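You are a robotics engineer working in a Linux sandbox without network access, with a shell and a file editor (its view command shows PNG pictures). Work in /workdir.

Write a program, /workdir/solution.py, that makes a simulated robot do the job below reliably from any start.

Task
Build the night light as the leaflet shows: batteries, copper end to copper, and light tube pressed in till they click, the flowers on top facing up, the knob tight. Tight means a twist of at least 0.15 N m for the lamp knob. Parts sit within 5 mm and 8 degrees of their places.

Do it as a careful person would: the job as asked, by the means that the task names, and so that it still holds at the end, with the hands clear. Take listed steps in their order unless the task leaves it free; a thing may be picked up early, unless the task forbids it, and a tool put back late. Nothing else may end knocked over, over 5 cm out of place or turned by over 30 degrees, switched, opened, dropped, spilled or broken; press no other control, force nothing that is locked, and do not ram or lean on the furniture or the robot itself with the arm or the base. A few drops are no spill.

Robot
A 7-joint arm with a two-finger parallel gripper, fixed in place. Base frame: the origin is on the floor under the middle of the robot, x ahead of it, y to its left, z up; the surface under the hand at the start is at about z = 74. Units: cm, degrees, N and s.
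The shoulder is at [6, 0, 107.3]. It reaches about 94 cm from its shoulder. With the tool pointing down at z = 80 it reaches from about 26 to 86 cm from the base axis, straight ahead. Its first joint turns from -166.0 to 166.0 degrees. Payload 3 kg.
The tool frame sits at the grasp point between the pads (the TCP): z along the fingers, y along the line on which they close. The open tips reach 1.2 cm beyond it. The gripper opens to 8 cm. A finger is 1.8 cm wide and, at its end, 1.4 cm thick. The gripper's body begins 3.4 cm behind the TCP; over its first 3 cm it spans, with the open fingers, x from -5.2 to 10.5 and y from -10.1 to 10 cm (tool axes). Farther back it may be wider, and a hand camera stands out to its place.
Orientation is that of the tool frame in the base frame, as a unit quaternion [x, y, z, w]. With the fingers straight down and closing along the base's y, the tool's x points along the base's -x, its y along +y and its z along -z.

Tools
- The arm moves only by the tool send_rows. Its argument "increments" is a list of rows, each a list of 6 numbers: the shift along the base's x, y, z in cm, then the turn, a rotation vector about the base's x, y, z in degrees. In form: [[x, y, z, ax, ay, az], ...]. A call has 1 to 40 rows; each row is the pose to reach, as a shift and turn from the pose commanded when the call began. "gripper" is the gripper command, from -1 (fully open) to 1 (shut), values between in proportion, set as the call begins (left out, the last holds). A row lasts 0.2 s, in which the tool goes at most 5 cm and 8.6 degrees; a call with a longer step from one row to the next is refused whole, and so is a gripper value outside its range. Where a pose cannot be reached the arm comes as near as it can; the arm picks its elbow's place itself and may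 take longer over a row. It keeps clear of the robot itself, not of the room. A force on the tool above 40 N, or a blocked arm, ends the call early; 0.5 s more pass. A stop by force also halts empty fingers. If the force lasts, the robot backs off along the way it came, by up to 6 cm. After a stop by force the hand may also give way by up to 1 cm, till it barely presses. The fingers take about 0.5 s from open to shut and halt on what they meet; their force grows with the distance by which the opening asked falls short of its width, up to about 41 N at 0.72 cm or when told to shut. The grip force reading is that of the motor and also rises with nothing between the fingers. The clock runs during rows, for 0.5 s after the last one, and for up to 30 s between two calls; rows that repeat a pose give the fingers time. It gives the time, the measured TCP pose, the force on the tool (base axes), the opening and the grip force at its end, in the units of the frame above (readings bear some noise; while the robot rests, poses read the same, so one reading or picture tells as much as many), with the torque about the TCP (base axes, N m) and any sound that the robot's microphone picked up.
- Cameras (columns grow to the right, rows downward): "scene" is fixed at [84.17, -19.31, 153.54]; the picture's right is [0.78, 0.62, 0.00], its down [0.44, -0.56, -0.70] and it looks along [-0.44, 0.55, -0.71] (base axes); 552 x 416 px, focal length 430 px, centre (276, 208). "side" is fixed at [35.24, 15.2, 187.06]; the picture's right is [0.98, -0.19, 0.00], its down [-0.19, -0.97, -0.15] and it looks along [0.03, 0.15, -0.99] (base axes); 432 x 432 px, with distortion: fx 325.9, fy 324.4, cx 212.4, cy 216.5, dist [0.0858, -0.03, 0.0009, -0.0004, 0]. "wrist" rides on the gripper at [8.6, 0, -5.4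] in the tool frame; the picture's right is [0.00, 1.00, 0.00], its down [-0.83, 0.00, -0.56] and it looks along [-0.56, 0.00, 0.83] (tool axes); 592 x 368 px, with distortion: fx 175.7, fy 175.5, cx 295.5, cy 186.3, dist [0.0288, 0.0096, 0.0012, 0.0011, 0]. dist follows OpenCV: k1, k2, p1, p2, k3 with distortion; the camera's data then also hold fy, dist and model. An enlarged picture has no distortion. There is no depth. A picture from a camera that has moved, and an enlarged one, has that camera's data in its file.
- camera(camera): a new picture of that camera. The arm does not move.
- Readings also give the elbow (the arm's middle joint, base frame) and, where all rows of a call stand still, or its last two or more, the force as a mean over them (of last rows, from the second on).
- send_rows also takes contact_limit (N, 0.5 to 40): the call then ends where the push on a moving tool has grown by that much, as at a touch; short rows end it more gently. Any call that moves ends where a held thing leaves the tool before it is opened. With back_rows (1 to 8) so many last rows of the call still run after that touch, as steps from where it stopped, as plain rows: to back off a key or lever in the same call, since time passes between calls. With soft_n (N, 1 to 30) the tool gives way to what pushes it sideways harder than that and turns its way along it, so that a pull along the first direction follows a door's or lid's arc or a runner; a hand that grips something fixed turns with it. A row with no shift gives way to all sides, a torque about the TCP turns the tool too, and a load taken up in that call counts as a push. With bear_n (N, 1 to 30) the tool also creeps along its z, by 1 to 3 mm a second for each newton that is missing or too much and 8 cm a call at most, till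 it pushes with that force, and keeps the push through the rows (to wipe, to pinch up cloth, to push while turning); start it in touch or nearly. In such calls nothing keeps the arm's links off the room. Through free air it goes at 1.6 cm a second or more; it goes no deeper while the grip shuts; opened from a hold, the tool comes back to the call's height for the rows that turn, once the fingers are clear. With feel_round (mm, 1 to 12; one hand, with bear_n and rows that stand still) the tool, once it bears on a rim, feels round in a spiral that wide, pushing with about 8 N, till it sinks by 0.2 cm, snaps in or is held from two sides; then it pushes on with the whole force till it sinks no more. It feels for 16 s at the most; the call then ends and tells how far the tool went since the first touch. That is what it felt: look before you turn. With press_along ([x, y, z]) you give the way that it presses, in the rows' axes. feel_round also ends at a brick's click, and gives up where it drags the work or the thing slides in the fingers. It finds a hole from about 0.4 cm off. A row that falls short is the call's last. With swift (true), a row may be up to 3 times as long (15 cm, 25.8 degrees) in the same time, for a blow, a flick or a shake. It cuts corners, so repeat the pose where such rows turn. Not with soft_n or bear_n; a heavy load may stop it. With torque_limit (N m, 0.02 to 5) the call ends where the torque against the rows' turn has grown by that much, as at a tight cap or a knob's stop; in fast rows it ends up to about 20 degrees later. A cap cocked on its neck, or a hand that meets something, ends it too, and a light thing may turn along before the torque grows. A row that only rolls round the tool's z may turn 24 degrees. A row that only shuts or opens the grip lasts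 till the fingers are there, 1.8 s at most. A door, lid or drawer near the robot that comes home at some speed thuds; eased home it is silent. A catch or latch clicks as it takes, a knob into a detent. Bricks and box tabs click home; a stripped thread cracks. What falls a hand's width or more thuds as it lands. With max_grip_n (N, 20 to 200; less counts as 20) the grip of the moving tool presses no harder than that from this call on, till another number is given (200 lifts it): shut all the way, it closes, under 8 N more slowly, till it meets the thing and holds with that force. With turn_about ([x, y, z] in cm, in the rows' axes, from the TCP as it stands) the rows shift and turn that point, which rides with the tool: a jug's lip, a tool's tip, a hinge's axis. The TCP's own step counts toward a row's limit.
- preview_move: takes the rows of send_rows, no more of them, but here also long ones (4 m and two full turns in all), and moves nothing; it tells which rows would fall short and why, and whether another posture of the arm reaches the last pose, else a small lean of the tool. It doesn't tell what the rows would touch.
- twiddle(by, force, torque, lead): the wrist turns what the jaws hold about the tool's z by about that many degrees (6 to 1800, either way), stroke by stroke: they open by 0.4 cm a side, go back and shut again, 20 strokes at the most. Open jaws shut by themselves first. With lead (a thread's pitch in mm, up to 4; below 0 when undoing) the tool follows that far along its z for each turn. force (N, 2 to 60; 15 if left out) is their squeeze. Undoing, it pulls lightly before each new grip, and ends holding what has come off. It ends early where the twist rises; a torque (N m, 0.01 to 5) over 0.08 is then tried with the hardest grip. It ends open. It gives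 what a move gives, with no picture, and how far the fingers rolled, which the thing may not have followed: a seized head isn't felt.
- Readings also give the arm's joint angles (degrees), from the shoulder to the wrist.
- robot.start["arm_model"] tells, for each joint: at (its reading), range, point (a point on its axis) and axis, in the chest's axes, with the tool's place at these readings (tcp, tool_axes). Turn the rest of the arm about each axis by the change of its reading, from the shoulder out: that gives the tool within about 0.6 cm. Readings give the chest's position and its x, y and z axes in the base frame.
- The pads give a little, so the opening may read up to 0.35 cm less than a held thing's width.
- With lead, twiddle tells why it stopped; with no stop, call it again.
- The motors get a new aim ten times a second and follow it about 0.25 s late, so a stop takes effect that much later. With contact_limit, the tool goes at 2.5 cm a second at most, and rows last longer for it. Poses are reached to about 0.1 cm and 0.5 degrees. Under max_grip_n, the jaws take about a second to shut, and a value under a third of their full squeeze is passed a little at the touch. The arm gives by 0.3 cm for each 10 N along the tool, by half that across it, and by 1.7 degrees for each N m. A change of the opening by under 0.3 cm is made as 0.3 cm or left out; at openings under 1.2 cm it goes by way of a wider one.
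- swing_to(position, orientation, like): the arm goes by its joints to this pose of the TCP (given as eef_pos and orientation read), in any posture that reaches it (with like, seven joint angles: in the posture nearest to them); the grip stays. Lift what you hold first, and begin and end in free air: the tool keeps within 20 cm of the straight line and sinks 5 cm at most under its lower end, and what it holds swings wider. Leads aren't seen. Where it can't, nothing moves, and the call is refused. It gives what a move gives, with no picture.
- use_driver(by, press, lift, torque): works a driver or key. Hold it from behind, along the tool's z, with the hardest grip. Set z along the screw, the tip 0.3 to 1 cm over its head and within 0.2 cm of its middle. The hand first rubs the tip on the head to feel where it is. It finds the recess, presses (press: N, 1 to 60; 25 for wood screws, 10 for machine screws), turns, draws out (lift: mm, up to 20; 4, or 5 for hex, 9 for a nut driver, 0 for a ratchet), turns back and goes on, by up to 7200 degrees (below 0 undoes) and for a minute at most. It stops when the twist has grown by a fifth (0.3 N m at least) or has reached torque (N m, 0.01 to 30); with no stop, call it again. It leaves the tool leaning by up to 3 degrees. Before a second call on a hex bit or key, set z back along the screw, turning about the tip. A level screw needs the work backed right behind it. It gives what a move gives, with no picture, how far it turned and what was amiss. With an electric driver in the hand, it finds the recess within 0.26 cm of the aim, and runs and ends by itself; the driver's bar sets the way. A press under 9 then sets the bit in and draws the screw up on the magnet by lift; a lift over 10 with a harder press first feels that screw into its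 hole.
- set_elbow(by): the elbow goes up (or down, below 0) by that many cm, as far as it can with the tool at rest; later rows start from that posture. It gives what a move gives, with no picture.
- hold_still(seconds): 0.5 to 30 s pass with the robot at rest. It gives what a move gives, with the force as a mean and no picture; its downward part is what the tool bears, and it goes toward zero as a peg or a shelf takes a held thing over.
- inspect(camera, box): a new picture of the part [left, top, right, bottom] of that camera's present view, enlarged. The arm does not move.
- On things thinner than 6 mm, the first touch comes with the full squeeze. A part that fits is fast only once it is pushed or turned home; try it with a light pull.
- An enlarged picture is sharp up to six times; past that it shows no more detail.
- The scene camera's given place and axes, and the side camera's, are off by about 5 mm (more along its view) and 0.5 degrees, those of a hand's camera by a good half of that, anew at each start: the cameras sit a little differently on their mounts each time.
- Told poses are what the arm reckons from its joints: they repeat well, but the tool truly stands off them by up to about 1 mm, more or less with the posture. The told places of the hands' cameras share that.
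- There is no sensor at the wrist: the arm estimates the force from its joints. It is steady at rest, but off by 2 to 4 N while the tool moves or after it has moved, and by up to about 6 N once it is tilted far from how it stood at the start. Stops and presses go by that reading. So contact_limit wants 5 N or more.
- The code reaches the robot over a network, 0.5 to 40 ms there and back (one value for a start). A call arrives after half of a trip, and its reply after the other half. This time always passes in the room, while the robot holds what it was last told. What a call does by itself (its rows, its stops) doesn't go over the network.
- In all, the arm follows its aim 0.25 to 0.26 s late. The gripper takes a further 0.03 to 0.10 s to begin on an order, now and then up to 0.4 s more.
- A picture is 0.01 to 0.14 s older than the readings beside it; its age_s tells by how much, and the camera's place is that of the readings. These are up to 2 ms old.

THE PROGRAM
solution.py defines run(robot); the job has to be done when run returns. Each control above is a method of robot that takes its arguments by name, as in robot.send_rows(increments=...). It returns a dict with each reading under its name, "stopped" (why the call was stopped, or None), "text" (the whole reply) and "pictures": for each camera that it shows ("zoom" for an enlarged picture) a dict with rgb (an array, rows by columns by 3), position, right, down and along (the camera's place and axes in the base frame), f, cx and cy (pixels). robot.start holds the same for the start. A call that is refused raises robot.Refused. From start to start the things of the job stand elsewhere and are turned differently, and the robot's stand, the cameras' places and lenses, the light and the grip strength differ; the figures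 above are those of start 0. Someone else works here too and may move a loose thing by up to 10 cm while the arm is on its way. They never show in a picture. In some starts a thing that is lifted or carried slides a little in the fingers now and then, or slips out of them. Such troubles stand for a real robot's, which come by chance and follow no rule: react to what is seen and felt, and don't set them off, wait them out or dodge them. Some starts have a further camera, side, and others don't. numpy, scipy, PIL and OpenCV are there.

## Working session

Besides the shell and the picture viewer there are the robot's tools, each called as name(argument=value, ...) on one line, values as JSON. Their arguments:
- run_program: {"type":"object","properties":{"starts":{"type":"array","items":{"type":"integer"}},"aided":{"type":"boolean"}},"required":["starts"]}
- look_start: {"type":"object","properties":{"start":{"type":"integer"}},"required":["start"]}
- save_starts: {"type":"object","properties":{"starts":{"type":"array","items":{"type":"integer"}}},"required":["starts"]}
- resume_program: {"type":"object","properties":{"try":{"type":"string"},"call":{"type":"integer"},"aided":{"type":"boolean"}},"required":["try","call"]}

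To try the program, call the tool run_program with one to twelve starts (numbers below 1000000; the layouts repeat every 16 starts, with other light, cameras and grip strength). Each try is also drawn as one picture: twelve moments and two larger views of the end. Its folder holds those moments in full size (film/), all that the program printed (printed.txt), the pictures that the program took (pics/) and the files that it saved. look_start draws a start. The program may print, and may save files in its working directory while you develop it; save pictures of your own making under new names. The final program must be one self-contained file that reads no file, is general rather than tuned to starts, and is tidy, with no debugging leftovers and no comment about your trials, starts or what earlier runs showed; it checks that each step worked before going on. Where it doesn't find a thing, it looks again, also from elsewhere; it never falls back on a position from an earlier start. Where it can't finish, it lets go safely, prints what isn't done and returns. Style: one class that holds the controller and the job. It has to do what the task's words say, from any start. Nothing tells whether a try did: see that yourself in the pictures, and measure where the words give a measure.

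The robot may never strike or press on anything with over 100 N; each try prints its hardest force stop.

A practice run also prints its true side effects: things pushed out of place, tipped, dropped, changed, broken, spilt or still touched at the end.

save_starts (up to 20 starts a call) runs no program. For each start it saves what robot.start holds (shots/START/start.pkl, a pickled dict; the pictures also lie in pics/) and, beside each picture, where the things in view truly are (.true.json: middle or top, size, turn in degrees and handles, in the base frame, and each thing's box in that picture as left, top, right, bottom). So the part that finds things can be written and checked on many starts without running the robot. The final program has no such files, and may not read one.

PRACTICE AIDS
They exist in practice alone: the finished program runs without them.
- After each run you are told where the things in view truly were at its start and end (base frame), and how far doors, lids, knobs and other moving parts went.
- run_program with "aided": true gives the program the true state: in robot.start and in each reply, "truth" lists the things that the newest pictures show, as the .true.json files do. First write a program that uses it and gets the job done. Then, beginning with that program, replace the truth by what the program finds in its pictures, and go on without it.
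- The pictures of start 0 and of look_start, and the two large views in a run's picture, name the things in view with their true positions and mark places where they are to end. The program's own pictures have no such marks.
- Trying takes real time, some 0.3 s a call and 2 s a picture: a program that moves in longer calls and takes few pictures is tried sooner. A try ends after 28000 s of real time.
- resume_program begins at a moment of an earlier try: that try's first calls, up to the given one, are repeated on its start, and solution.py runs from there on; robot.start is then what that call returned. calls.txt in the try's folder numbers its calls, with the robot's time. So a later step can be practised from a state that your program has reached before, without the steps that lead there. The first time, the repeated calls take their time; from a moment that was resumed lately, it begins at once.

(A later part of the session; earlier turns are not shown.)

```bash
cd /workdir; sed -n 421,833p src/g_job.py
```

```text
                continue
            above, release = joints_for(self.arm, over), berth.highest
            while above is not None and release > berth.rest and fits(shifted(tool, (release - 0.15) * Z)):
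                release = max(berth.rest, release - 0.15)
            joints = None if above is None else joints_for(self.arm, shifted(tool, release * Z), above)
            if joints is None or arm_gap(points, self.arm, joints) < 1.5:
                continue
            cost += max(strain(self.arm, joints), strain(self.arm, above)) + (release - berth.rest) / 10
            if best is None or cost < best.cost:
                best = SimpleNamespace(cost=cost, berth=berth, seat=seat, tool=tool, release=release)
        return best

    def plan_grasp(self, part, T, near=None):
        """The best way to take the part at T, or None: the tool's pose and its opening, with the most room round them.

        It prefers one in which the part can go straight to its place, and one that keeps the tool near the pose near.
        """
        def rated(awkward, tool, opening):
            boxes = hand_boxes(opening)
            short = max(0, ground + 0.12 - lowest(tool, boxes[:8]), MAT + 0.3 - lowest(tool, boxes[8:])) / -tool[2, 2]
            while short < 0.6 and len(shoulder) and box_gap(shoulder, backed(tool, short), boxes) < 0.1:
                short += 0.1
            tool = backed(tool, short)
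            in_hand, room = squared(kind, inv(tool) @ T), 5
            askew = np.sin(np.radians(angle(tool[:3, :3] @ in_hand[:3, 2], T[:3, 2])))
            shallow = (carry(inv(tool), middle)[2] - grip_depth(kind) + askew * span(kind, in_hand) / 2) / (kind.depth + 0.2)
            cost = awkward + 2.5 * max(0, shallow) + sum(4 for miss in self.misses if np.all(np.less(apart(tool, miss), (2, 25))))
            cost += angle(-tool[:3, 0], middle * (1, 1, 0)) / 400 if near is None else min(0.8, apart(tool, near)[1] / 25)
            if shallow > 1 or cost > best.cost or not in_reach(self.arm, tool):
                return best
            shut = hand_boxes(span(kind, in_hand))
            for stop, hand in chain(((backed(tool, by), boxes) for by in (0, 1.5, 4, 9)), ((shifted(tool, by * Z), shut) for by in (0, 4))):
                room = min(room, box_gap(nearby, stop, hand))
                crowding = 2 * max(0, 1.5 - room) + 8 * max(0, 0.3 - room)
                if room < -0.6 or cost + crowding > best.cost:
                    return best
            cost += crowding + 3 * (kind.shape is not DISC and hidden(nearby, backed(tool, 4), middle))
            joints = joints_for(self.arm, tool) if cost < best.cost and box_gap(skin, tool, boxes[8:]) > 0.4 else None
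            above = None if joints is None else joints_for(self.arm, backed(tool, 9), joints)
            if above is None or min(arm_gap(points, self.arm, q) for q in (above, joints)) < 1.2:
                return best
            hold = tuple(np.round(in_hand[:3, 2:].ravel(), 1))
            if hold not in fitting:
                fitting[hold] = self.plan_placing(part, in_hand, place) is not None
            cost += max(strain(self.arm, joints), strain(self.arm, above)) + 4.5 * (not fitting[hold])
            return SimpleNamespace(cost=cost, awkward=awkward, tool=tool, opening=opening, room=room) if cost < best.cost else best

        kind = part.kind
        points, skin, middle = self.obstacles(part.name), carry(T, kind.shape.skin), carry(T, kind.grip * Z)
        nearby, ground = within(points, middle, 30), TABLE if skin[:, 2].min() < MAT - 0.35 else MAT
        shoulder = skin[(np.hypot(*kind.shape.skin[:, :2].T) > kind.width / 2 + 0.2) & (part.sort == "cover")]
        place, fitting, best = berth_in_lamp(part, self.lamp, self.built), {}, SimpleNamespace(cost=np.inf, room=-1)
        for way in grasps(kind, T):
            if way[0] > min(best.cost, 7):
                break
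            best = rated(*way)
        if -1 < best.room < 1 and kind.shape is not DISC:
            rough = best
            for jitter in JITTERS:
                best = rated(rough.awkward, nudged(rough.tool, jitter), rough.opening)
        return best if best.room > 0.1 else None

    def is_free(self, part, T):
        grasp = self.plan_grasp(part, T)
        return grasp is not None and grasp.room > 0.3 and grasp.cost < 8

    def way_out(self, part, tool):
        """A straight way over the table, for the part and the tool, to where the part could be taken; or None."""
        def is_open(way):
            return (cdist(T[:3, 3] + np.linspace(way / 4, way, 8), points).min() > part.kind.shape.radius + 0.8
                    and all(box_gap(points, shifted(tool, k * way), boxes) > 0.3 for k in (0.3, 0.6, 1))
                    and joints_for(self.arm, shifted(tool, way)) is not None)

        T, points, boxes = self.loose[part.name], self.obstacles(part.name), hand_boxes(self.reading["width"])
        ways = [way for way in np.vstack([circle(length, 0, 16) for length in (6, 9)]) if is_open(way)]
        ways.sort(key=lambda way: norm(T[:3, 3] + way - self.arm.points[0]) / 3 - min(7, cdist([T[:3, 3] + way], points).min()))
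        return next((way for way in ways[:8] if self.is_free(part, shifted(T, way))), None)

    def free_places(self, radius):
        """Places where the table shows bare all round, the roomiest first."""
        bearing = self.bearing(self.lamp)
        self.travel(self.station(bearing, 44))
        places = np.array([self.arm.points[0] * (1, 1, 0) + turn(Z, bearing + offset) @ (reach, 0, TABLE)
                           for offset, reach in product(range(-40, 41, 5), range(44, 73, 4))])
        around = np.vstack([circle(r, 0, 24) for r in np.linspace(1, radius + 3, 5)])
        places = places[share(self.look(), places[:, None] + around, "wood") > 0.97]
        room = cdist(places[:, :2], self.obstacles()[:, :2]).min(axis=1) - radius
        return [places[i] for i in np.argsort(-room) if room[i] > 4]

    def plan_aside(self, part):
        """How to put the held part out of the hand: in its holder, on the bare table, or back where it lay."""
        kind, plans = part.kind, []
        if part.name not in self.homes:
            places = self.free_places(max(kind.shape.radius, kind.shape.high))[:4]
            plans = (self.plan_placing(part, self.in_hand, berth_on_table(kind, place, tilt))
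                     for tilt in (0, 90)[part.sort == "battery":] for place in places)
        home = berth_at_home(kind, self.homes.get(part.name, self.taken_from))
        plan = next(filter(None, plans), None) or self.plan_placing(part, self.in_hand, home, self.taken_at)
        if plan is None:
            raise RuntimeError("there is no place to set it down")
        return plan

    # ------------------------------------------------------------ taking and putting

    def free_ring(self, ring):
        """With the end of the held tube in its hole, draws a ring that the discs hem in to where it can be taken."""
        plan, before = None, None
        for _ in range(6):
            T, points = self.loose.get(ring.name), self.obstacles(ring.name)
            if T is None or T[2, 2] < 0.85 or self.is_free(ring, T):
                return
            seats = [seat for seat in spun(pose(None, carry(T, RING.high * Z) - (TUBE.low + 1.05) * Z))
                     if not hidden(points, shifted(seat @ inv(self.in_hand), 6 * Z), T[:3, 3], 2.5)]
            plan = seats and self.plan_placing(self.held, self.in_hand, berth(seats, 1.05, enough=0.6), plan and plan.tool)
            way = self.way_out(ring, plan.tool) if plan else None
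            if way is None:
                return
            if before is None or apart(T, before)[0] > 1:
                self.go(overlooking(plan.berth, plan.tool))
                before = None if self.measure_held() is None else T
            else:
                if self.lower(plan, 0.15):
                    self.move(shifted(self.tool, way), 0.3, touch=8)
                    self.remember(ring.name, shifted(T, (self.tool - plan.tool)[:3, 3] * (1, 1, 0)))
                before = None
                self.rise()
            self.remeasure(ring.name, True)

    def make_room(self, part):
        """Moves the discs that still wait to the rack's empty front slots, if they stand near the part."""
        waiting, place = [name for name in DISCS if name in self.loose], self.loose.pop(part.name)
        moves = [(name, slot) for name, slot in zip(waiting, self.slots) if apart(self.homes[name], slot)[0] > 3]
        if part.kind.shape is DISC or not any(apart(self.loose[name], place)[0] < 22 for name, _ in moves):
            raise RuntimeError("there is no way to take it")
        self.loose[part.name] = place
        for name, slot in moves:
            self.fetch(STEP[name])
            self.homes[name] = slot
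            self.set_down()

    def close_in(self, part):
        """Brings the open hand before the part, which has to lie still in two views. Returns the grasp."""
        name, near = part.name, None
        for _ in range(8):
            if name not in self.loose:
                self.search(name)
            rough = self.plan_grasp(part, self.loose[name], near)
            if rough is None:
                self.make_room(part)
                continue
            self.open(rough.opening)
            if part.kind.shape is DISC:
                self.go(shifted(backed(rough.tool, 6), 9 * self.loose[name][:3, 2]))
            else:
                self.go(backed(rough.tool, 9))
            near = rough.tool
            grasp = self.remeasure(name, True) and self.plan_grasp(part, self.loose[name], near)
            if not grasp or np.any(np.greater(apart(grasp.tool, near), (2.5, 20))):
                continue
            if grasp.opening != rough.opening:
                self.open(grasp.opening)
            before, hover = self.loose[name], backed(grasp.tool, max(3.5, part.kind.depth + 1.5))
            self.move(backed(grasp.tool, 6 if part.kind.shape is DISC else 8.5))
            if grasp.room < 1 and not self.move(hover, 0.5, touch=6):
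                self.misses.append(grasp.tool)
            else:
                self.settle(hover)
                if self.remeasure(name, False) and apart(self.loose[name], before)[0] < 0.5:
                    return shifted(grasp.tool, carry(self.loose[name], part.kind.grip * Z) - carry(before, part.kind.grip * Z))
            self.move(backed(grasp.tool, 9))
        raise RuntimeError("the hand does not get to where it can take it")

    def fetch(self, part):
        """Takes the part and lifts it clear."""
        self.seat, self.clicked = None, False
        grasp = self.close_in(part)
        self.misses.append(grasp)
        self.move(backed(grasp, max(2.2, part.kind.depth + 0.5)))
        self.move(grasp, 0.4, touch=6)
        if apart(self.tool, grasp)[0] > min(part.kind.depth, 1) + 0.25:
            raise RuntimeError("something is in the way of the fingers")
        in_hand = squared(part.kind, inv(self.tool) @ self.loose[part.name])
        self.shut(25 if part.sort == "washer" else 200)
        if not -0.45 < self.reading["width"] - span(part.kind, in_hand) < 0.55:
            raise RuntimeError("the fingers did not close on it as they should")
        self.misses.pop()
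        self.held, self.in_hand, self.taken_at, self.taken_from = part, in_hand, self.tool, self.loose.pop(part.name)
        self.move(shifted(self.tool, 3 * Z), 0.7)
        self.move(shifted(self.tool, 3 * Z))

    def bring(self, part):
        """Carries the part over its place and measures it and the lamp from there. Returns the plan to put it."""
        plan, settled, doubts, failures = None, False, 0, 0
        for count in range(7):
            plan = self.plan_placing(part, self.in_hand, berth_in_lamp(part, self.lamp, self.built), plan and plan.tool)
            if plan is None:
                raise RuntimeError("it cannot be placed as it is held")
            if settled:
                return plan
            self.go(shifted(overlooking(plan.berth, plan.tool), (count % 3 - 1) * Z))
            slid, before = self.measure_held(), self.lamp
            doubts += slid is None
            if doubts > 1:
                raise RuntimeError("it does not show clearly in the fingers")
            if self.measure_lamp():
                settled = slid is not None and slid < 0.35 and apart(self.lamp, before)[0] < 1.5
            elif (failures := failures + 1) > 1:
                if part.sort == "cover":    # it fills the camera's view
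                    self.set_down()
                self.find_lamp(self.bearing(self.lamp))
                if not self.held:
                    break
        raise RuntimeError("it did not come to rest over the lamp")

    def sway_down(self, depth, sway):
        """Goes down by depth in small circles, so that a rim slips over another. Tells whether nothing held it up."""
        rest = self.reading["force"][2]
        for drop in np.diff(np.linspace(0, depth, int(depth / 0.35) + 2)):
            circling = np.vstack([circle(sway, 0, 6), (0, 0, 0)]) - np.outer(np.arange(1, 8) / 7, drop * Z)
            if self.call("send_rows", increments=np.pad(circling, ((0, 0), (0, 3))).tolist()) or self.push(rest) > 7:
                self.ease_off(rest)
                return False
        return True

    def lower(self, plan, sway):
        """Lowers the held part into its berth, swaying it past each rim that it meets. Tells whether it got in."""
        def height():
            return (self.tool - plan.tool)[2, 3]

        if norm((self.tool - plan.tool)[:2, 3]) > 1.5:
            self.move(shifted(plan.tool, height() * Z))
        self.move(shifted(plan.tool, (plan.berth.entry + 1.2) * Z), 2.0)
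        mouth, low_enough = plan.berth.mouth, plan.release + 0.25
        for _ in range(3):
            self.settle(shifted(plan.tool, (max(mouth, plan.release) + 0.3) * Z))
            if not self.sway_down(height() - max(plan.release, mouth - 0.9), sway):
                break
            if height() > low_enough - 0.1:
                self.move(shifted(plan.tool, plan.release * Z), 0.3, touch=6)
            mouth = height()
            if mouth < low_enough:
                break
        return height() < max(low_enough, plan.berth.enough)

    def put(self, planner):
        """Puts the held part where planner() plans it, swaying more after each miss."""
        for sway in (0.15, 0.22, 0.32):
            if self.lower(planner(), sway):
                return
            self.rise()
        raise RuntimeError("it does not go into its place")

    def rise(self):
        """Goes straight up till the fingers and what they hold are clear of all that stands near."""
        tool = self.tool
        low = carry(tool @ self.in_hand, self.held.kind.shape.skin)[:, 2].min() if self.held else np.inf
        rise = min(self.summit(tool, 9) + 4.5 - min(low, tool[2, 3]), 20)
        if rise > 0.5:
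            self.move(shifted(tool, rise * Z), 2.0)

    def let_go(self):
        """Opens the fingers a little and draws them clear."""
        self.open(max(1.25, self.reading["width"] + 1.1))
        if self.tool[2, 2] > -0.6:
            self.move(backed(self.tool, 4.2), 0.7)
        self.rise()

    def set_down(self):
        """Puts the held part aside, to be taken anew."""
        part, self.seat = self.held, None
        self.rise()
        plan = self.plan_aside(part)
        self.travel(shifted(plan.tool, (plan.berth.entry + 5) * Z))
        self.put(lambda: plan)
        self.remember(part.name, plan.seat)
        self.let_go()

    # ------------------------------------------------------------ the steps

    def press(self, floor, most):
        """Presses down till a click is heard, with most (N) at most and no lower than floor, and eases off again."""
        rest = self.reading["force"][2]
        for _ in range(12):
            if self.clicked or self.push(rest) > most or self.tool[2, 3] < floor:
                break
            if self.call("send_rows", increments=[[0, 0, -k / 8, 0, 0, 0] for k in (1, 2)]):
                break
        self.ease_off(rest)

    def press_battery(self, part):
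        """Presses the battery that lies in the clip's mouth home with the shut fingertips."""
        self.let_go()
        T = self.seated(part, part.rest)
        if T is None:
            raise RuntimeError("it does not lie in its clip")
        tips = backed(pose(self.put_at[:3, :3], [*T[:2, 3], self.seat[2, 3]]), 1.9)
        self.go(shifted(tips, 5 * Z))
        self.shut(200)
        self.settle(shifted(tips, Z))
        self.press(tips[2, 3] - 0.25, 22)
        self.rise()

    def hold_from_above(self, part, T):
        """Takes the upright part at T squarely from above, unless it is held that way."""
        grasp = pose(pointing_down(self.bearing(T)), carry(T, (part.kind.grip + 1.2 - part.kind.depth) * Z))
        if not self.held or angle(self.tool[:3, 2], -Z) > 4 or norm((self.tool - grasp)[:2, 3]) > 0.35:
            self.let_go()
            self.open(part.kind.width + 1.8)
            self.go(backed(grasp, 7))
            self.settle(backed(grasp, 4.5))
            if not self.move(grasp, 0.4, touch=6):
                raise RuntimeError("something is in the way of the fingers")
            self.shut(200)

    def screw_knob(self):
        """Turns the knob down its thread and tightens it."""
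        self.held = None
        for _ in range(4):
            if "torque" in self.call("twiddle", by=900, force=15, torque=KNOB_TORQUE, lead=1.5):
                return
        raise RuntimeError("it does not get tight")

    def fasten(self, part, T):
        """Presses or screws home the part that rests at T, if it is one that needs it."""
        if part.sort == "knob":
            self.hold_from_above(part, T)
            self.screw_knob()
        elif part.rest and not self.clicked:
            if part.sort == "battery":
                self.press_battery(part)
            else:
                self.hold_from_above(part, T)
                self.press(self.tool[2, 3] - 1.0, 28)
            if not self.clicked:
                self.loose[part.name], self.seat, self.held = T, None, None
                raise RuntimeError("it did not click")

    def seated(self, part, above=0.0):
        """The part's pose if it shows in its seat, or by at most that much above it. Looks from up to four sides."""
        shape, place = part.kind.shape, inv(self.lamp) @ self.seat
        top = np.r_[self.seat[:2, 3], self.summit(self.seat, 2)]
        for moved in chain([None], islice(self.visit(self.viewpoints(top, 22)), 3)):
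            if moved is not None and shape.radius < 5 and self.measure_lamp():
                self.seat = self.lamp @ place
            view = self.look(carry(self.seat, (shape.low + shape.high) / 2 * Z), max(shape.radius + 2.5, -0.6 * shape.low))
            T, sure = measure([view], part.kind, [shifted(self.seat, rise * Z) for rise in {0, above}], 0.25)
            off = (T - self.seat)[:3, 3]
            if sure > SURE and norm(off[:2]) < 0.6 and -0.45 < off[2] < above + 0.45:
                return T
        return None

    def do(self, part):
        """One step of the leaflet. A part that got to its place before a mishap is not fetched again."""
        def planner():
            plan = self.bring(part)
            self.put_at, self.seat = plan.tool, plan.seat
            return plan

        T = None if self.seat is None else self.seated(part, part.rest)
        if T is None:
            self.fetch(part)
            if part.sort == "tube":
                self.free_ring(STEPS[len(self.built) + 1])
            self.put(planner)
            T = self.last_seen[part.name] = shifted(self.seat, part.rest * Z)
        self.fasten(part, T)
        self.let_go()
        if not self.clicked and self.seated(part) is None:
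            raise RuntimeError("it does not sit in its place")
        self.built.append(inv(self.lamp) @ self.seat)
        self.seat = None

    def recover(self):
        """Gets the hand free after a mishap."""
        if self.held:
            self.set_down()
        else:
            self.let_go()

    def attempt(self, name, work, *arguments, tries=7):
        """Tries a piece of work till it succeeds, and tells whether it did."""
        for count in range(tries):
            try:
                if count:
                    self.recover()
                work(*arguments)
                return True
            except (RuntimeError, self.robot.Refused) as trouble:
                print(f"{name}: {trouble}")
        return False

    def give_up(self):
        """Leaves the hand empty and clear; a part that finds no place is lowered where it was taken."""
        if not self.attempt("letting go", self.recover, tries=1) and self.held:
            self.reach(shifted(self.taken_at, 8 * Z))
            self.move(shifted(self.tool, (TABLE - self.tool[2, 3]) * Z), 1.0, touch=6)
            self.let_go()

    def withdraw(self):
        """Leaves the hand empty and away from the lamp."""
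        self.give_up()
        next(self.tour(self.bearing(self.tool), (0, -20, 20)), None)

    def build(self):
        if self.attempt("survey", self.survey, tries=3):
            all(self.attempt(part.name, self.do, part) for part in STEPS[len(self.built):])
        self.attempt("withdrawing", self.withdraw, tries=1)
        missing = [part.name for part in STEPS[len(self.built):]]
        print(f"Not done: {', '.join(missing)}." if missing else "The night light is built.")


def run(robot):
    NightLight(robot).build()
```

```bash
cd /workdir; cat src/c_vision.py src/d_find.py
```

```text
# ---------------------------------------------------------------- pictures

def make_view(picture, fix, gain):
    """A picture with its camera; fix corrects the camera's told pose, gain its colour cast."""
    told = pose(np.column_stack([picture["right"], picture["down"], picture["along"]]), picture["position"])
    rgb = cv2.GaussianBlur(np.asarray(picture["rgb"], np.float32) / 255, (0, 0), 0.8)
    rgb = np.clip(rgb * np.float32(gain), 0, 1)
    return SimpleNamespace(
        rgb=rgb, lab=cv2.cvtColor(rgb, cv2.COLOR_RGB2Lab),
        pose=told @ fix, told=told, screens=[], size=np.array(rgb.shape[1::-1]),
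        f=np.array([picture["f"], picture.get("fy", picture["f"])]),
        centre=np.array([picture["cx"], picture["cy"]]) - 0.5,
        dist=np.asarray(picture.get("dist", np.zeros(5)), float))


def project(view, points):
    q = (np.asarray(points, float) - view.pose[:3, 3]) @ view.pose[:3, :3]
    xy = np.clip(q[..., :2] / np.maximum(q[..., 2:], 1e-3), -5, 5)
    if view.dist.any():
        k1, k2, p1, p2, k3 = view.dist
        x, y = xy[..., 0], xy[..., 1]
        r2 = x * x + y * y
        g = 1 + r2 * (k1 + r2 * (k2 + r2 * k3))
        xy = np.stack([x * g + 2 * p1 * x * y + p2 * (r2 + 2 * x * x),
                       y * g + p1 * (r2 + 2 * y * y) + 2 * p2 * x * y], axis=-1)
    return xy * view.f + view.centre


def rays(view, pixels):
    xy = (np.asarray(pixels, float).reshape(-1, 2) - view.centre) / view.f
    if view.dist.any():
        xy = cv2.undistortPoints(xy[:, None], np.eye(3), view.dist)[:, 0]
    return unit(np.c_[xy, np.ones(len(xy))] @ view.pose[:3, :3].T)


def at_height(view, pixel, z):
    eye, ray = view.pose[:3, 3], rays(view, pixel)[0]
    return eye + ray * (z - eye[2]) / min(ray[2], -1e-3)


def pixels_per_cm(view, point):
    return view.f[0] / max((point - view.pose[:3, 3]) @ view.pose[:3, 2], 1.0)


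def sample(image, pixels):
    p = np.asarray(pixels, np.float32)
    return cv2.remap(image, p[..., 0], p[..., 1], cv2.INTER_LINEAR, borderMode=cv2.BORDER_REPLICATE)


def in_sight(view, points):
    """Which points lie in the picture and aren't behind one of its screens (the hand, the leaflet)."""
    uv = project(view, points)
    seen = np.all((uv > 3) & (uv < view.size - 4), axis=-1)
    for T, boxes in view.screens:
        eye = carry(inv(T), view.pose[:3, 3])
        way = carry(inv(T), points) - eye + 1e-9
        for low, high in boxes:
            a, b = (low - eye) / way, (high - eye) / way
            enter, leave = np.minimum(a, b).max(-1), np.maximum(a, b).min(-1)
            seen &= ~((enter < leave) & (enter < 0.995) & (leave > 0))
    return seen


def colour_gain(picture):
    """The gains that make the pale things in a picture (floor, wall, paper, fingers) grey."""
    rgb, gain = np.asarray(picture["rgb"], float)[::3, ::3].reshape(-1, 3) + 1, np.ones(3)
    for most in (0.28, 0.16, 0.1):
        top, least = (rgb * gain).max(1), (rgb * gain).min(1)
        pale = rgb[(top - least < most * top) & (top > 90) & (rgb.max(1) < 250)]
        if len(pale) > 200:
            gain = np.median(pale.mean(1, keepdims=True) / pale, axis=0)
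    return gain


# hue from, hue to, saturation from, saturation to, value from, value to
COLOURS = {
    "red": (-22, 15, 0.2, 1, 0.12, 1), "orange": (15, 37, 0.54, 1, 0.2, 1), "yellow": (42, 72, 0.25, 1, 0.25, 1),
    "green": (90, 165, 0.2, 1, 0.1, 1), "blue": (214, 250, 0.33, 1, 0.1, 1), "azure": (192, 219, 0.38, 1, 0.15, 1),
    "copper": (10, 34, 0.45, 1, 0.2, 1), "brass": (35, 58, 0.5, 1, 0.15, 1), "wood": (20, 42, 0.2, 0.6, 0.2, 1),
    "black": (0, 360, 0, 0.4, 0, 0.4), "grey": (0, 360, 0, 0.2, 0.38, 1), "white": (0, 360, 0, 0.15, 0.5, 1),
    "violet": (255, 325, 0.12, 1, 0.25, 1)}


def coloured(view, pixels, colours):
    """1 where the picture has one of the colours at these pixels (rows by columns by 2)."""
    h, s, v = np.moveaxis(cv2.cvtColor(sample(view.rgb, pixels), cv2.COLOR_RGB2HSV), -1, 0)
    mask = np.zeros(h.shape, bool)
    for h0, h1, s0, s1, v0, v1 in (COLOURS[colour] for colour in colours.split()):
        mask |= ((h - h0) % 360 <= h1 - h0) & (s >= s0) & (s <= s1) & (v >= v0) & (v <= v1)
    return mask.astype(np.float32)


def share(view, points, colours):
    """The share of the points in sight that have one of the colours, for each row of points."""
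    rows = points.reshape(-1, *points.shape[-2:])
    seen = in_sight(view, rows)
    shares = (coloured(view, project(view, rows), colours) * seen).sum(1) / np.maximum(seen.sum(1), 0.3 * seen.shape[1])
    return shares.reshape(points.shape[:-2])


def spots(view, middle, half, colours, radius):
    """Places on the level of middle, best first, where a patch has the colours and its surround hasn't."""
    cell = max(half / 120, radius / 7)
    a = np.arange(-half, half, cell)
    grid = middle + np.stack([*np.meshgrid(a, a), np.zeros((len(a), len(a)))], axis=-1)
    mask = coloured(view, project(view, grid), colours) * in_sight(view, grid)
    a = cell * np.arange(-int((1.5 * radius + 2) / cell), int((1.5 * radius + 2) / cell) + 1)
    r = np.hypot(*np.meshgrid(a, a))
    core, rim = (r <= radius).astype(np.float32), ((r > 1.25 * radius + 0.9) & (r <= a[-1])).astype(np.float32)
    worth = cv2.filter2D(mask, -1, core / core.sum() - 1.3 * rim / rim.sum(), borderType=cv2.BORDER_CONSTANT)
    found = []
    while len(found) < 5 and worth.max() > 0.22:
        peak = grid[np.unravel_index(worth.argmax(), worth.shape)]
        near = np.linalg.norm(grid - peak, axis=-1) < 2 * radius + 0.5
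        found.append(grid[near & (worth > 0.85 * worth.max())].mean(0))
        worth[near] = 0
    return found


# ---------------------------------------------------------------- fitting outlines

def outline(shape, T, view):
    """Points and tangents, in the solid's frame, of the edges that it shows to the camera."""
    eye = carry(inv(T), view.pose[:3, 3])
    gap = max(0.13, shape.radius / 16)
    points, tangents = [], []
    for i, (r, h) in enumerate(shape.rh):
        if r > 0:
            out = circle(1, 0, int(np.clip(6.3 * r / gap, 30, 100)))
            before, after = (nr * (out @ eye - r) + nh * (eye[2] - h) > 0 for nr, nh in shape.normals[[i - 1, i]])
            out = out[(before != after) | (before & shape.lined[i])]
            points.append(out * r + h * Z)
            tangents.append(np.cross(Z, out))
        (nr, nh), (r2, h2) = shape.normals[i], shape.rh[(i + 1) % len(shape.rh)]
        cosine = (nr * r - nh * (eye[2] - h)) / (nr * np.hypot(*eye[:2]) + 1e-9)
        if nr > 0.1 and abs(cosine) < 1 and h2 - h > 0.3:
            count = int(np.clip((h2 - h) / gap, 3, 40))
            s = (np.arange(count)[:, None] + 0.5) / count
            for a in np.arctan2(eye[1], eye[0]) + np.arccos(cosine) * np.array([-1, 1]):
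                out = np.array([np.cos(a), np.sin(a), 0])
                start, end = out * r + h * Z, out * r2 + h2 * Z
                points.append(start + s * (end - start))
                tangents.append(np.tile(unit(end - start), (count, 1)))
    points, tangents = np.vstack(points), np.vstack(tangents)
    steps = np.geomspace(0.1, 2 * shape.radius + shape.high - shape.low, 24)
    walk = points[:, None] + steps[:, None] * unit(eye - points)[:, None]
    cells = np.stack([np.hypot(walk[..., 0], walk[..., 1]) * 50, (walk[..., 2] - shape.low) * 50 + 2], axis=-1)
    keep = ~sample(shape.section, cells).any(axis=1) & in_sight(view, carry(T, points))
    return points[keep], tangents[keep]


def snap(view, points, tangents, reach):
    """The picture's edge across each expected edge point: its pixel, its normal and its clearness."""
    uv = project(view, points)
    along = unit(project(view, points + 0.01 * tangents) - uv)
    across = np.c_[-along[:, 1], along[:, 0]]
    steps = np.arange(-np.ceil(reach) - 2, np.ceil(reach) + 2.5)
    line = uv[:, None] + steps[:, None] * across[:, None]
    profile = sum(sample(view.lab, line + k * along[:, None]) for k in (-1.5, 0, 1.5)) / 3
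    slope = np.linalg.norm(profile[:, 2:] - profile[:, :-2], axis=2)
    mid = slope[:, 1:-1]
    peak = (mid >= slope[:, :-2]) & (mid > slope[:, 2:])
    i, k = np.arange(len(uv)), (peak * mid / (mid + 8) * np.exp(-0.7 * (steps[2:-2] / reach) ** 2)).argmax(1)
    a, b, c = slope[i, k], slope[i, k + 1], slope[i, k + 2]
    offset = steps[k + 2] + np.clip(0.5 * (a - c) / np.minimum(a - 2 * b + c, -1e-6), -0.5, 0.5)
    return uv + offset[:, None] * across, across, peak[i, k] * b ** 2 / (b ** 2 + 9)


def fit(views, edges, start, spread, reach, rounds=8):
    """Moves a thing from the pose start till its edges lie on those of the views.

    edges(T, view) gives its edge points and tangents. spread is how far it may be off along and
    about its own axes, reach how far (cm) its edges may be. Returns the pose and the share of its
    edges that were met.
    """
    x, spread = np.zeros(6), np.r_[spread[:3], np.radians(spread[3:])]
    for part in np.r_[np.linspace(0, 1, rounds - 1), 1]:
        T = nudged(start, x)
        trials = [nudged(start, x + 1e-3 * step) for step in np.diag(spread)]
        rows = []
        for view in views:
            points, tangents = edges(T, view)
            if len(points) < 8:
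                continue
            world = carry(T, points)
            scale = pixels_per_cm(view, world.mean(0))
            close = max(1.5, 0.04 * scale)
            span = close * max(reach * scale / close, 1) ** (1 - part)
            found, across, clear = snap(view, world, tangents @ T[:3, :3].T, span)
            uv = project(view, world)
            slopes = [np.sum((project(view, carry(t, points)) - uv) * across, 1) * 1e3 for t in trials]
            rows.append(np.c_[np.column_stack(slopes) / span, np.sum((uv - found) * across, 1) / span, clear])
        if not rows:
            return start, 0.0
        rows = np.vstack(rows)
        J, miss, clear = rows[:, :6], rows[:, 6], rows[:, 7]
        step = np.zeros(6)
        for width in (1.0, 0.6, 0.4, 0.4):
            weight = clear / (1 + ((miss + J @ step) / width) ** 2) ** 2
            step = -np.linalg.solve(J.T @ (weight[:, None] * J) + np.eye(6), J.T @ (weight * miss) + x / spread)
        x = x + step * spread
    return nudged(start, x), float(np.mean(clear * np.exp(-((miss + J @ step) / 0.8) ** 2)))


def best_fit(views, edges, starts, spread, reach):
    """The best of the fits from several starting poses."""
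    rough = sorted((fit(views, edges, T, spread, reach, 6) for T in starts), key=lambda f: -f[1])
    return max((fit(views, edges, T, spread, reach / 2) for T, _ in rough[:3]), key=lambda f: f[1])


def edges_of(shape, offset=np.eye(4), segments=()):
    """The edge function of a solid that stands at offset in the fitted frame, and of further straight edges."""
    def edges(T, view):
        points, tangents = outline(shape, T @ offset, view)
        points, tangents = carry(offset, points), tangents @ offset[:3, :3].T
        if len(segments):
            more, along = lines(segments, 0.2)
            seen = in_sight(view, carry(T, more))
            points, tangents = np.vstack([points, more[seen]]), np.vstack([tangents, along[seen]])
        return points, tangents
    return edges




# ---------------------------------------------------------------- finding things

def camera_fix(view):
    """How the hand's camera truly sits, from a view of the open pads, and how well their edges were met."""
    edges = np.array(PAD_EDGES)
    model = lines(carry(inv(MOUNT), np.vstack([edges, edges * (1, -1, 1)])), 0.06)
    starts = [nudged(view.told, [*by, 0, 0, 0]) for by in lattice((-0.3, 0, 0.3), (-0.3, 0, 0.3), (-0.6, 0, 0.6))]
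    T, score = best_fit([view], lambda T, view: model, starts, [0.3, 0.3, 0.4, 0.2, 0.2, 0.2], 0.25)
    return inv(T) @ view.told, score


def colour_match(view, kind, T):
    """How well the part's colours show where they should; a disc that is seen edge-on shows none."""
    facing = unit(view.pose[:3, 3] - T[:3, 3]) @ T[:3, 2]
    if kind.shape is DISC and abs(facing) < 0.2:
        return 1.0
    shares = [share(view, carry(T, points), kind.back if kind.back and facing < 0 else colours) for points, colours in kind.patches]
    return float(np.mean(np.minimum(1.0, np.array(shares) / 0.6)) ** 2)


def spill(view, kind, T):
    """The share of the part's colour just outside its outline."""
    hull = cv2.convexHull(project(view, carry(T, kind.shape.skin)).astype(np.float32))[:, 0]
    around = np.vstack([hull + k * (np.roll(hull, 1, axis=0) - hull) for k in (0, 0.25, 0.5, 0.75)])
    around += unit(around - around.mean(0)) * 0.35 * pixels_per_cm(view, T[:3, 3])
    return float(coloured(view, around[None], kind.colours).mean())


def measure(views, kind, starts, slack=0.5):
    """The part's pose near one of the starting poses, and how sure that is (0 to 1)."""
    spread = [slack, slack, slack, kind.tilt, kind.tilt, kind.spin]
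    T, score = best_fit(views, edges_of(kind.shape, segments=kind.segments), starts, spread, slack * (0.8 + kind.radius / 6))
    return T, score * max(colour_match(view, kind, T) for view in views)


def recognise(view, kind, spot):
    """The pose of a part of this kind whose colour shows at the spot, and how sure that is."""
    ways, found = [(R, level) for R, level in kind.ways if abs(level - spot[2]) < 3], []
    for tried in (4, 1) if len(ways) > 12 else (12,):
        starts = [pose(R, at_height(view, project(view, spot), level) - R @ kind.anchor) for R, level in ways]
        starts.sort(key=lambda T: -sum(share(view, carry(T, points), colours) for points, colours in kind.patches))
        T, sure = measure([view], kind, starts[:tried])
        found.append((T, sure * (1 - 0.6 * spill(view, kind, T))))
        spot = carry(T, kind.anchor)
        if not 0.15 < sure < PLAIN:
            break
    return max(found, key=lambda f: f[1])


def find_leaflet(view, foot):
    """The leaflet's board, which leans back behind the foot: no wood on it, and wood along its lower edges."""
    page = lattice(np.linspace(-20, 20, 9), (1, 6), (0,))
    around = np.vstack([lattice(np.linspace(-20, 20, 9), (-1.2,), (0,)), lattice((-22.2, 22.2), (1, 3, 5, 7), (0,))])
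    poses = np.array([pose(turn(Z, heading(foot) - 90 + yaw), [*foot[:2], TABLE]) @ pose(LEAFLET_LEAN, (side, back, 0))
                      for yaw, side, back in product(range(-30, 31, 3), range(-24, 25, 2), np.arange(9, 30, 1.2))])
    on, beside = (points @ poses[:, :3, :3].transpose(0, 2, 1) + poses[:, None, :3, 3] for points in (page, around))
    worth = share(view, beside, "wood") * share(view, on, "grey black")
    return poses[worth.argmax()], float(worth.max())


def rack_discs(rack):
    """The five discs' poses; the rack's frame lies amid the mirror discs, with z toward the front."""
    return [rack @ pose(None, (1.5 - k) * DISC_SPACING * Z) for k in range(5)]


def find_rack(view, middle):
    """The rack's frame, from the red that its four mirror discs show, and how well they cover it."""
    pixels = np.stack(np.meshgrid(*(np.arange(n) for n in view.size)), axis=-1)
    red = cv2.morphologyEx(coloured(view, pixels, "red").astype(np.uint8), cv2.MORPH_OPEN, np.ones((2, 2)))
    labels, stats = cv2.connectedComponentsWithStats(cv2.dilate(red, np.ones((15, 15))))[1:3]
    if len(stats) < 2:
        return None, 0.0
    red = (red > 0) & (labels == 1 + stats[1:, cv2.CC_STAT_AREA].argmax())
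    centre, tried = at_height(view, pixels[red].mean(0), DISC_LEVEL), []
    for bearing in heading(middle) + np.arange(-60, 61, 4):
        rack = frame(Z, -turn(Z, bearing)[:, 0], centre)
        for _ in range(4):
            drawn = np.zeros(red.shape, np.uint8)
            for disc in rack_discs(rack)[:4]:
                cv2.fillPoly(drawn, [np.round(project(view, carry(disc, circle(6, 0, 24)))).astype(np.int32)], 1)
            if drawn.any():
                tried.append((rack, float((red & (drawn > 0)).sum() / (red | (drawn > 0)).sum())))
                rack = shifted(rack, centre - at_height(view, pixels[drawn > 0].mean(0), DISC_LEVEL))
    return max(tried, key=lambda t: t[1], default=(None, 0.0))


def rack_edges(rack, view):
    """The upper rims of the five discs, in the rack's frame."""
    rim = circle(6, 0, 60)
    rim = rim[rim[:, 1] > -1]
    points = np.vstack([carry(disc, rim) for disc in rack_discs(np.eye(4))])
    seen = in_sight(view, carry(rack, points))
    return points[seen], np.tile(np.cross(Z, rim / 6), (5, 1))[seen]


def leaning(T):
    """Poses near T of a disc that stands in its slot: rolled along it, and leaning either way."""
    across = unit(T[:3, 2] * (1, 1, 0))
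    along, foot = np.cross(Z, across), T[:3, 3] - 6 * unit(Z - T[:3, 2] * T[2, 2])
    for roll, lean in product((-2.4, -1.2, 0, 1.2, 2.4), (-16, -8, 0, 8, 16)):
        up = turn(along, lean) @ Z
        yield frame(up, turn(along, lean) @ across, foot + roll * along + 6 * up)


def rim_tangent(centre, side):
    """Where the hand's camera sees a held disc's rim end, and the rim's outward normal there (tool frame)."""
    way = (centre - MOUNT[:3, 3]) * (1, 0, 1)
    out = turn(Y, side * (90 + np.degrees(np.arcsin(6 / norm(way))))) @ unit(way)
    return centre + 6 * out, out


def rim_overshoot(view, tool, end, out):
    """How far beyond end the thin line of an edge-on rim runs, or None.

    Before its end the line has two edges and nothing crosses it; at the end an edge crosses it, and its own stop.
    """
    def edges(axis, by, contrast):
        change = np.linalg.norm(np.roll(strip, by, axis) - np.roll(strip, -by, axis), axis=2) ** 3
        return change / (change + contrast ** 3)

    def traced(image, rows, bends):
        return np.array([np.roll(image, (row, bend), (0, 1)) for row, bend in zip(rows, bends)])

    along, across = np.arange(-3.5, 2.4, 0.025), np.arange(-0.48, 0.48, 0.02)
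    strip = sample(view.lab, project(view, carry(tool, end + along[:, None, None] * out + across[:, None] * Y)))
    left, right, crossing = np.roll(edges(1, 1, 6), 3, 1), np.roll(edges(1, 1, 6), -3, 1), edges(0, 2, 8)
    line = np.minimum(left, right) / 2 + (left + right) / 4
    eye, rows = carry(inv(tool), view.pose[:3, 3]), np.arange(3, 60)
    nearer = np.sqrt(12 * 0.025 * rows)
    bends = np.round(eye[1] * nearer / (norm(end - eye) - nearer) / 0.02).astype(int)
    before, after = traced(line, rows, bends), traced(line, range(-8, -2), [0] * 6)
    worth = (before.mean(0) + before[:7].mean(0)) / 2 * (1 - after.mean(0)) * crossing
    worth = (worth * (1 - 0.6 * traced(crossing, rows[2:], bends[2:]).max(0)))[50:-10, 19:30].max(1)
    best = (worth * (1 + 0.6 * np.exp(-(along[50:-10] / 0.3) ** 2))).argmax()
    return along[50 + best] if worth[best] > 0.15 else None
```

```bash
cd /workdir; cat dev.py off.py; cat stress.py stresssol.py devsol.py lg.sh; grep -v " $" synth1.txt | grep -E "FAIL"
```

```text
"""Development wrapper: logs calls, saves fits as overlays, snapshots the state for resuming."""
import sys, os, pickle, time, traceback, shutil, copy
sys.path.insert(0,'/workdir')
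import numpy as np, cv2
import job
from job import *
np.set_printoptions(precision=2,suppress=True,linewidth=170)
LOG=None
def log(*a):
    print(*a,file=LOG,flush=True)
def draw(view,pts,col=(0,255,0),im=None):
    im=(view.rgb*255).astype('u1').copy() if im is None else im
    for u in project(view,pts):
        if np.all(np.abs(u)<5000): cv2.circle(im,(int(u[0]*16),int(u[1]*16)),10,col,-1,cv2.LINE_AA,4)
    return im
def brief(a):
    o={}
    for k,v in a.items():
        if k=='increments': o['n']=len(v); o['to']=np.round(v[-1],2).tolist()
        elif k in('orientation',): pass
        elif isinstance(v,(list,tuple,np.ndarray)): o[k]=np.round(v,0 if k in('like','box') else 1).tolist()
        else: o[k]=round(v,2) if isinstance(v,float) else v
    return ' '.join(f'{k}={v}' for k,v in o.items())
class Proxy:
    def __init__(s,robot,first=0):
        s.r=robot; s.n=first; s.start=robot.start; s.Refused=robot.Refused; s.replies=[]; s.truth=[]; s.cpu=time.process_time()
    def __getattr__(s,name):
        def f(**a):
            cpu=time.process_time()-s.cpu
            try: r=getattr(s.r,name)(**a)
            except s.Refused as e:
                log(f'   -- {name} {brief(a)} REFUSED {e}'); s.replies.append((name,a,str(e))); s.cpu=time.process_time(); raise
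            s.n+=1; s.replies.append((name,a,r))
            if r.get('truth'): s.truth=r['truth']
            if name in('camera','inspect'): log(f'{s.n:4d} t={r.get("time")} cpu={cpu:.1f} {name} {brief(a)}')
            else:
                extra=' '.join(l for l in r['text'].split('\n') if l.startswith(('heard','fingers rolled','strokes')) or 'reach' in l)
                log(f'{s.n:4d} t={r["time"]} cpu={cpu:.1f} {name} {brief(a)} -> p={r["eef_pos"]} F={r["force"]} w={r["width"]} {(r["stopped"] or "")[:90]} {extra[:150]}')
            s.cpu=time.process_time()
            return r
        return f
FITS=[0,0]
def patch(proxy,pics=True):
    orig=job.best_fit
    def best_fit(views,edges,starts,spread,reach):
        T,score=orig(views,edges,starts,spread,reach)
        FITS[1]=FITS[1]+1 if FITS[0]==proxy.n else 0; FITS[0]=proxy.n
        who=sys._getframe(1).f_code.co_name
        log(f'       fit{FITS[1]} {who} score {score:.2f} at {T[:3,3]} axis {T[:3,2]}')
        if pics:
            im=draw(views[0],carry(T,edges(T,views[0])[0]))
            cv2.putText(im,f'{proxy.n}.{FITS[1]} {who} {score:.2f}',(4,16),0,.55,(255,0,255),2)
            cv2.imwrite(f'fits/{proxy.n:04d}_{FITS[1]}.jpg',im[...,::-1],[1,88])
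        return T,score
    job.best_fit=best_fit
    om=job.measure
    def measure(*a,**k):
        T,sure=om(*a,**k); log(f'       measure sure {sure:.2f}'); return T,sure
    job.measure=measure
NAMES={'battery':'lamp battery','cover':'battery cover','tube':'light tube','disc':'mirror disc','flower disc':'flower disc','knob':'lamp knob'}
def versus(proxy,sort,T):
    if sort=='foot': name,p='lamp foot',T[:3,3]
    else:
        sh=KINDS[sort].shape; name=NAMES.get(sort,sort); p=carry(T,(sh.low+sh.high)/2*Z)
    c=[t for t in proxy.truth if name in t['name']]
    if not c: return ''
    t=min(c,key=lambda t:norm(np.array(t['centre'])-p))
    return f" | ERR {p-t['centre']} truth yaw {t['yaw']} tilt {t['tilt']}"
class Dev(NightLight):
    stop_after=None
    def snapshot(s,tag):
        d={k:v for k,v in s.__dict__.items() if k not in('robot','fetch')}
        d['reading']={k:v for k,v in s.reading.items() if k!='pictures'}
        d['held']=s.held and s.held.name
        pickle.dump(d,open(f'state/{s.robot.n}.pkl','wb')); log(f'=== {tag} (state {s.robot.n})')
    def remember(s,name,T):
        super().remember(name,T); T=s.loose[name]
        log(f'     remember {name} {T[:3,3]} axis {T[:3,2]}'+versus(s.robot,STEP[name].sort,T))
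    def measure_lamp(s,*a,**k):
        v=super().measure_lamp(*a,**k); log(f'     lamp {"ok" if v else "NOT"} {s.lamp[:3,3]} yaw {heading(s.lamp[:3,0]):.1f} tilt {angle(s.lamp[:3,2],Z):.2f}'+versus(s.robot,'foot',s.lamp)); return v
    def measure_held(s,*a,**k):
        d=super().measure_held(*a,**k); T=s.tool@s.in_hand
        log(f'     held {s.held.name} moved {d and round(d,2)} in_hand {s.in_hand[:3,3]} axis {s.in_hand[:3,2]}'+versus(s.robot,s.held.sort,T)); return d
    def do(s,part,*a,**k):
        s.snapshot('do '+part.name)
        if s.stop_after is not None and len(s.built)>=s.stop_after: raise KeyboardInterrupt
        try: return super().do(part,*a,**k)
        except RuntimeError as e: log('!!!',part.name,e); raise
    def lower(s,plan,sway):
        r=super().lower(plan,sway); log(f'     lowered {r} sway {sway} left {(s.tool-plan.tool)[2,3]:.2f} release {plan.release:.2f} entry {plan.berth.entry:.2f}'); return r
    def recover(s):
        s.snapshot('recover')
        try: return super().recover()
        except RuntimeError as e: log('!!! recover',e); raise
    def survey(s):
        if not getattr(s,'resumed',False): super().survey()
def main(robot,resume=None,stop_after=None,script=None):
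    global LOG
    LOG=open('log.txt','w'); os.makedirs('fits',exist_ok=True); os.makedirs('state',exist_ok=True)
    shutil.copy(job.__file__,'job_used.py')
    proxy=Proxy(robot,resume[1] if resume else 0); patch(proxy)
    if resume:
        s=Dev.__new__(Dev); fresh=dict(robot.start); 
        if 'arm_model' not in fresh:
            z=pickle.load(open('/workdir/shots/0/start.pkl','rb')); proxy.start={**z,**fresh}
        s.__init__(proxy)
        s.__dict__.update(pickle.load(open(f'/workdir/runs/{resume[0]}/state/{resume[1]}.pkl','rb')))
        s.held=s.held and STEP[s.held]; s.resumed=True
    else: s=Dev(proxy)
    s.stop_after=stop_after
    try: script(s) if script else s.build()
    except KeyboardInterrupt: print('stopped as asked')
    except Exception:
        tb=traceback.format_exc(); log(tb); print(tb[-900:])
    finally:
        pickle.dump((dict(proxy.start),proxy.replies),open('replies.pkl','wb')); print('calls',proxy.n,'time',s.reading['time'])
"""offline helpers"""
import sys,pickle,glob
sys.path.insert(0,'/workdir')
from job import *
import job,show
from dev import draw
np.set_printoptions(precision=2,suppress=True,linewidth=170)
def state(run,n=None):
    if n is None: n=max(int(f.split('/')[-1][:-4]) for f in glob.glob(f'/workdir/runs/{run}/state/*.pkl'))
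    s=NightLight.__new__(NightLight); z=pickle.load(open('/workdir/shots/0/start.pkl','rb'))
    s.__init__(SimpleNamespace(start=z))
    s.__dict__.update(pickle.load(open(f'/workdir/runs/{run}/state/{n}.pkl','rb'))); s.held=s.held and STEP[s.held]; return s
_R={}
def replies(run):
    if run not in _R:
        st,R=pickle.load(open(f'/workdir/runs/{run}/replies.pkl','rb')); R=[r for r in R if not isinstance(r[2],str)]
        first=int([l for l in open(f'/workdir/runs/{run}/log.txt') if ' t=' in l[:8]][0].split()[0])
        _R[run]={first+i:r for i,r in enumerate(R)}
    return _R[run]
def reading(run,n):
    R=replies(run)
    while 'eef_pos' not in R[n][2]: n-=1
    return R[n][2]
def view(run,n,s):
    P=list(replies(run)[n][2]['pictures'].values())[0]; v=make_view(P,s.fix,s.gain)
    v.screens.append((v.told@inv(MOUNT),hand_boxes(reading(run,n)['width'])[:10])); return v
"""Practice only: lets parts fall and spoils what the program believes, to exercise its recovery."""
import dev,zlib
from dev import *
def plan(s,P):
    rng=np.random.default_rng(zlib.crc32(repr(s.robot.start['eef_pos']).encode())+P.get('seed',0))
    rings=[f'{c} ring' for c in RING_COLOURS]
    drops=[n for n,p in P['drop'].items() if rng.random()<p]+list(rng.choice(rings,P.get('rings',0),replace=False))
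    moves=list(rng.choice(['first battery','second battery','cover','knob']+rings,P.get('moves',0),replace=False))
    lamp=STEPS[rng.integers(len(STEPS))].name if rng.random()<P.get('lamp',0) else None
    print('drops',*drops,sep=','); print('moves',*moves,'lamp',lamp,sep=',')
    return rng,drops,moves,lamp
def script(P):
  def go(s):
    rng,drops,moves,lamp=plan(s,P); fetch=s.fetch; todo=[lamp]
    def shift(T,lo,hi,spin):
        by=turn(Z,rng.uniform(0,360))@(rng.uniform(lo,hi),0,0); return pose(turn(Z,rng.uniform(-spin,spin))@T[:3,:3],T[:3,3]+by)
    def new(part):
        if part.name in moves and part.name in s.loose:
            moves.remove(part.name); s.loose[part.name]=s.last_seen[part.name]=shift(s.loose[part.name],3,9,90); log('*** MOVED',part.name)
        fetch(part)
        if part.name in todo:
            todo.clear(); s.lamp=shift(s.lamp,2,8,60); log('*** LAMP MOVED')
        if part.name in drops:
            drops.remove(part.name)
            for _ in range(20):
                p=s.tool[:3,3]+(s.lamp[:3,3]-s.tool[:3,3])*rng.uniform(0,.7); p[2]=s.tool[2,3]+rng.uniform(0,10)
                goal=pose(turn(turn(Z,rng.uniform(0,360))@X,rng.uniform(0,35))@s.tool[:3,:3],p); q=joints_for(s.arm,goal)
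                if q is not None and s.room(s.obstacles(),q)>2 and s.reach(goal): break
            s.robot.send_rows(increments=[[0]*6]*3,gripper=float(np.clip(1-(s.reading['width']+.6)/4,-1,1)))
            log('*** DROPPED',part.name); s.call('send_rows',increments=[[0]*6],gripper=1.0)
    s.fetch=new; s.build()
  return go
import sys
sys.path.insert(0,'/workdir')
import dev,stress
def run(robot):
    dev.main(robot,script=stress.script(dict(drop={'first battery':.2,'second battery':.2,'cover':.25,'tube':.4,'washer':.7,'knob':.7},rings=2,moves=2,lamp=.6)))
import sys
sys.path.insert(0,'/workdir')
import dev
def run(robot):
    dev.main(robot)
# lg.sh RUN from to : compact log of calls from..to
awk -v a=$2 -v b=$3 '/^ *[0-9]+ t=/{n=$1} n>=a&&n<=b' runs/$1/log.txt | grep -v "measure sure" | sed -e 's/ cpu=[0-9.]*//; s/t=None //; s/camera=wrist//; s/send_rows/rows/; s/position=//; s/, /,/g; s/  */ /g; s/\.0\([],]\)/\1/g; s/; the commanded.*//; s/box=.*//' | cut -c1-${4:-170}
8 first battery: FAIL 36s
20 first battery: FAIL 181s
24 second battery: FAIL 93s
27 second battery: FAIL 103s
76 first battery: FAIL 27s
```

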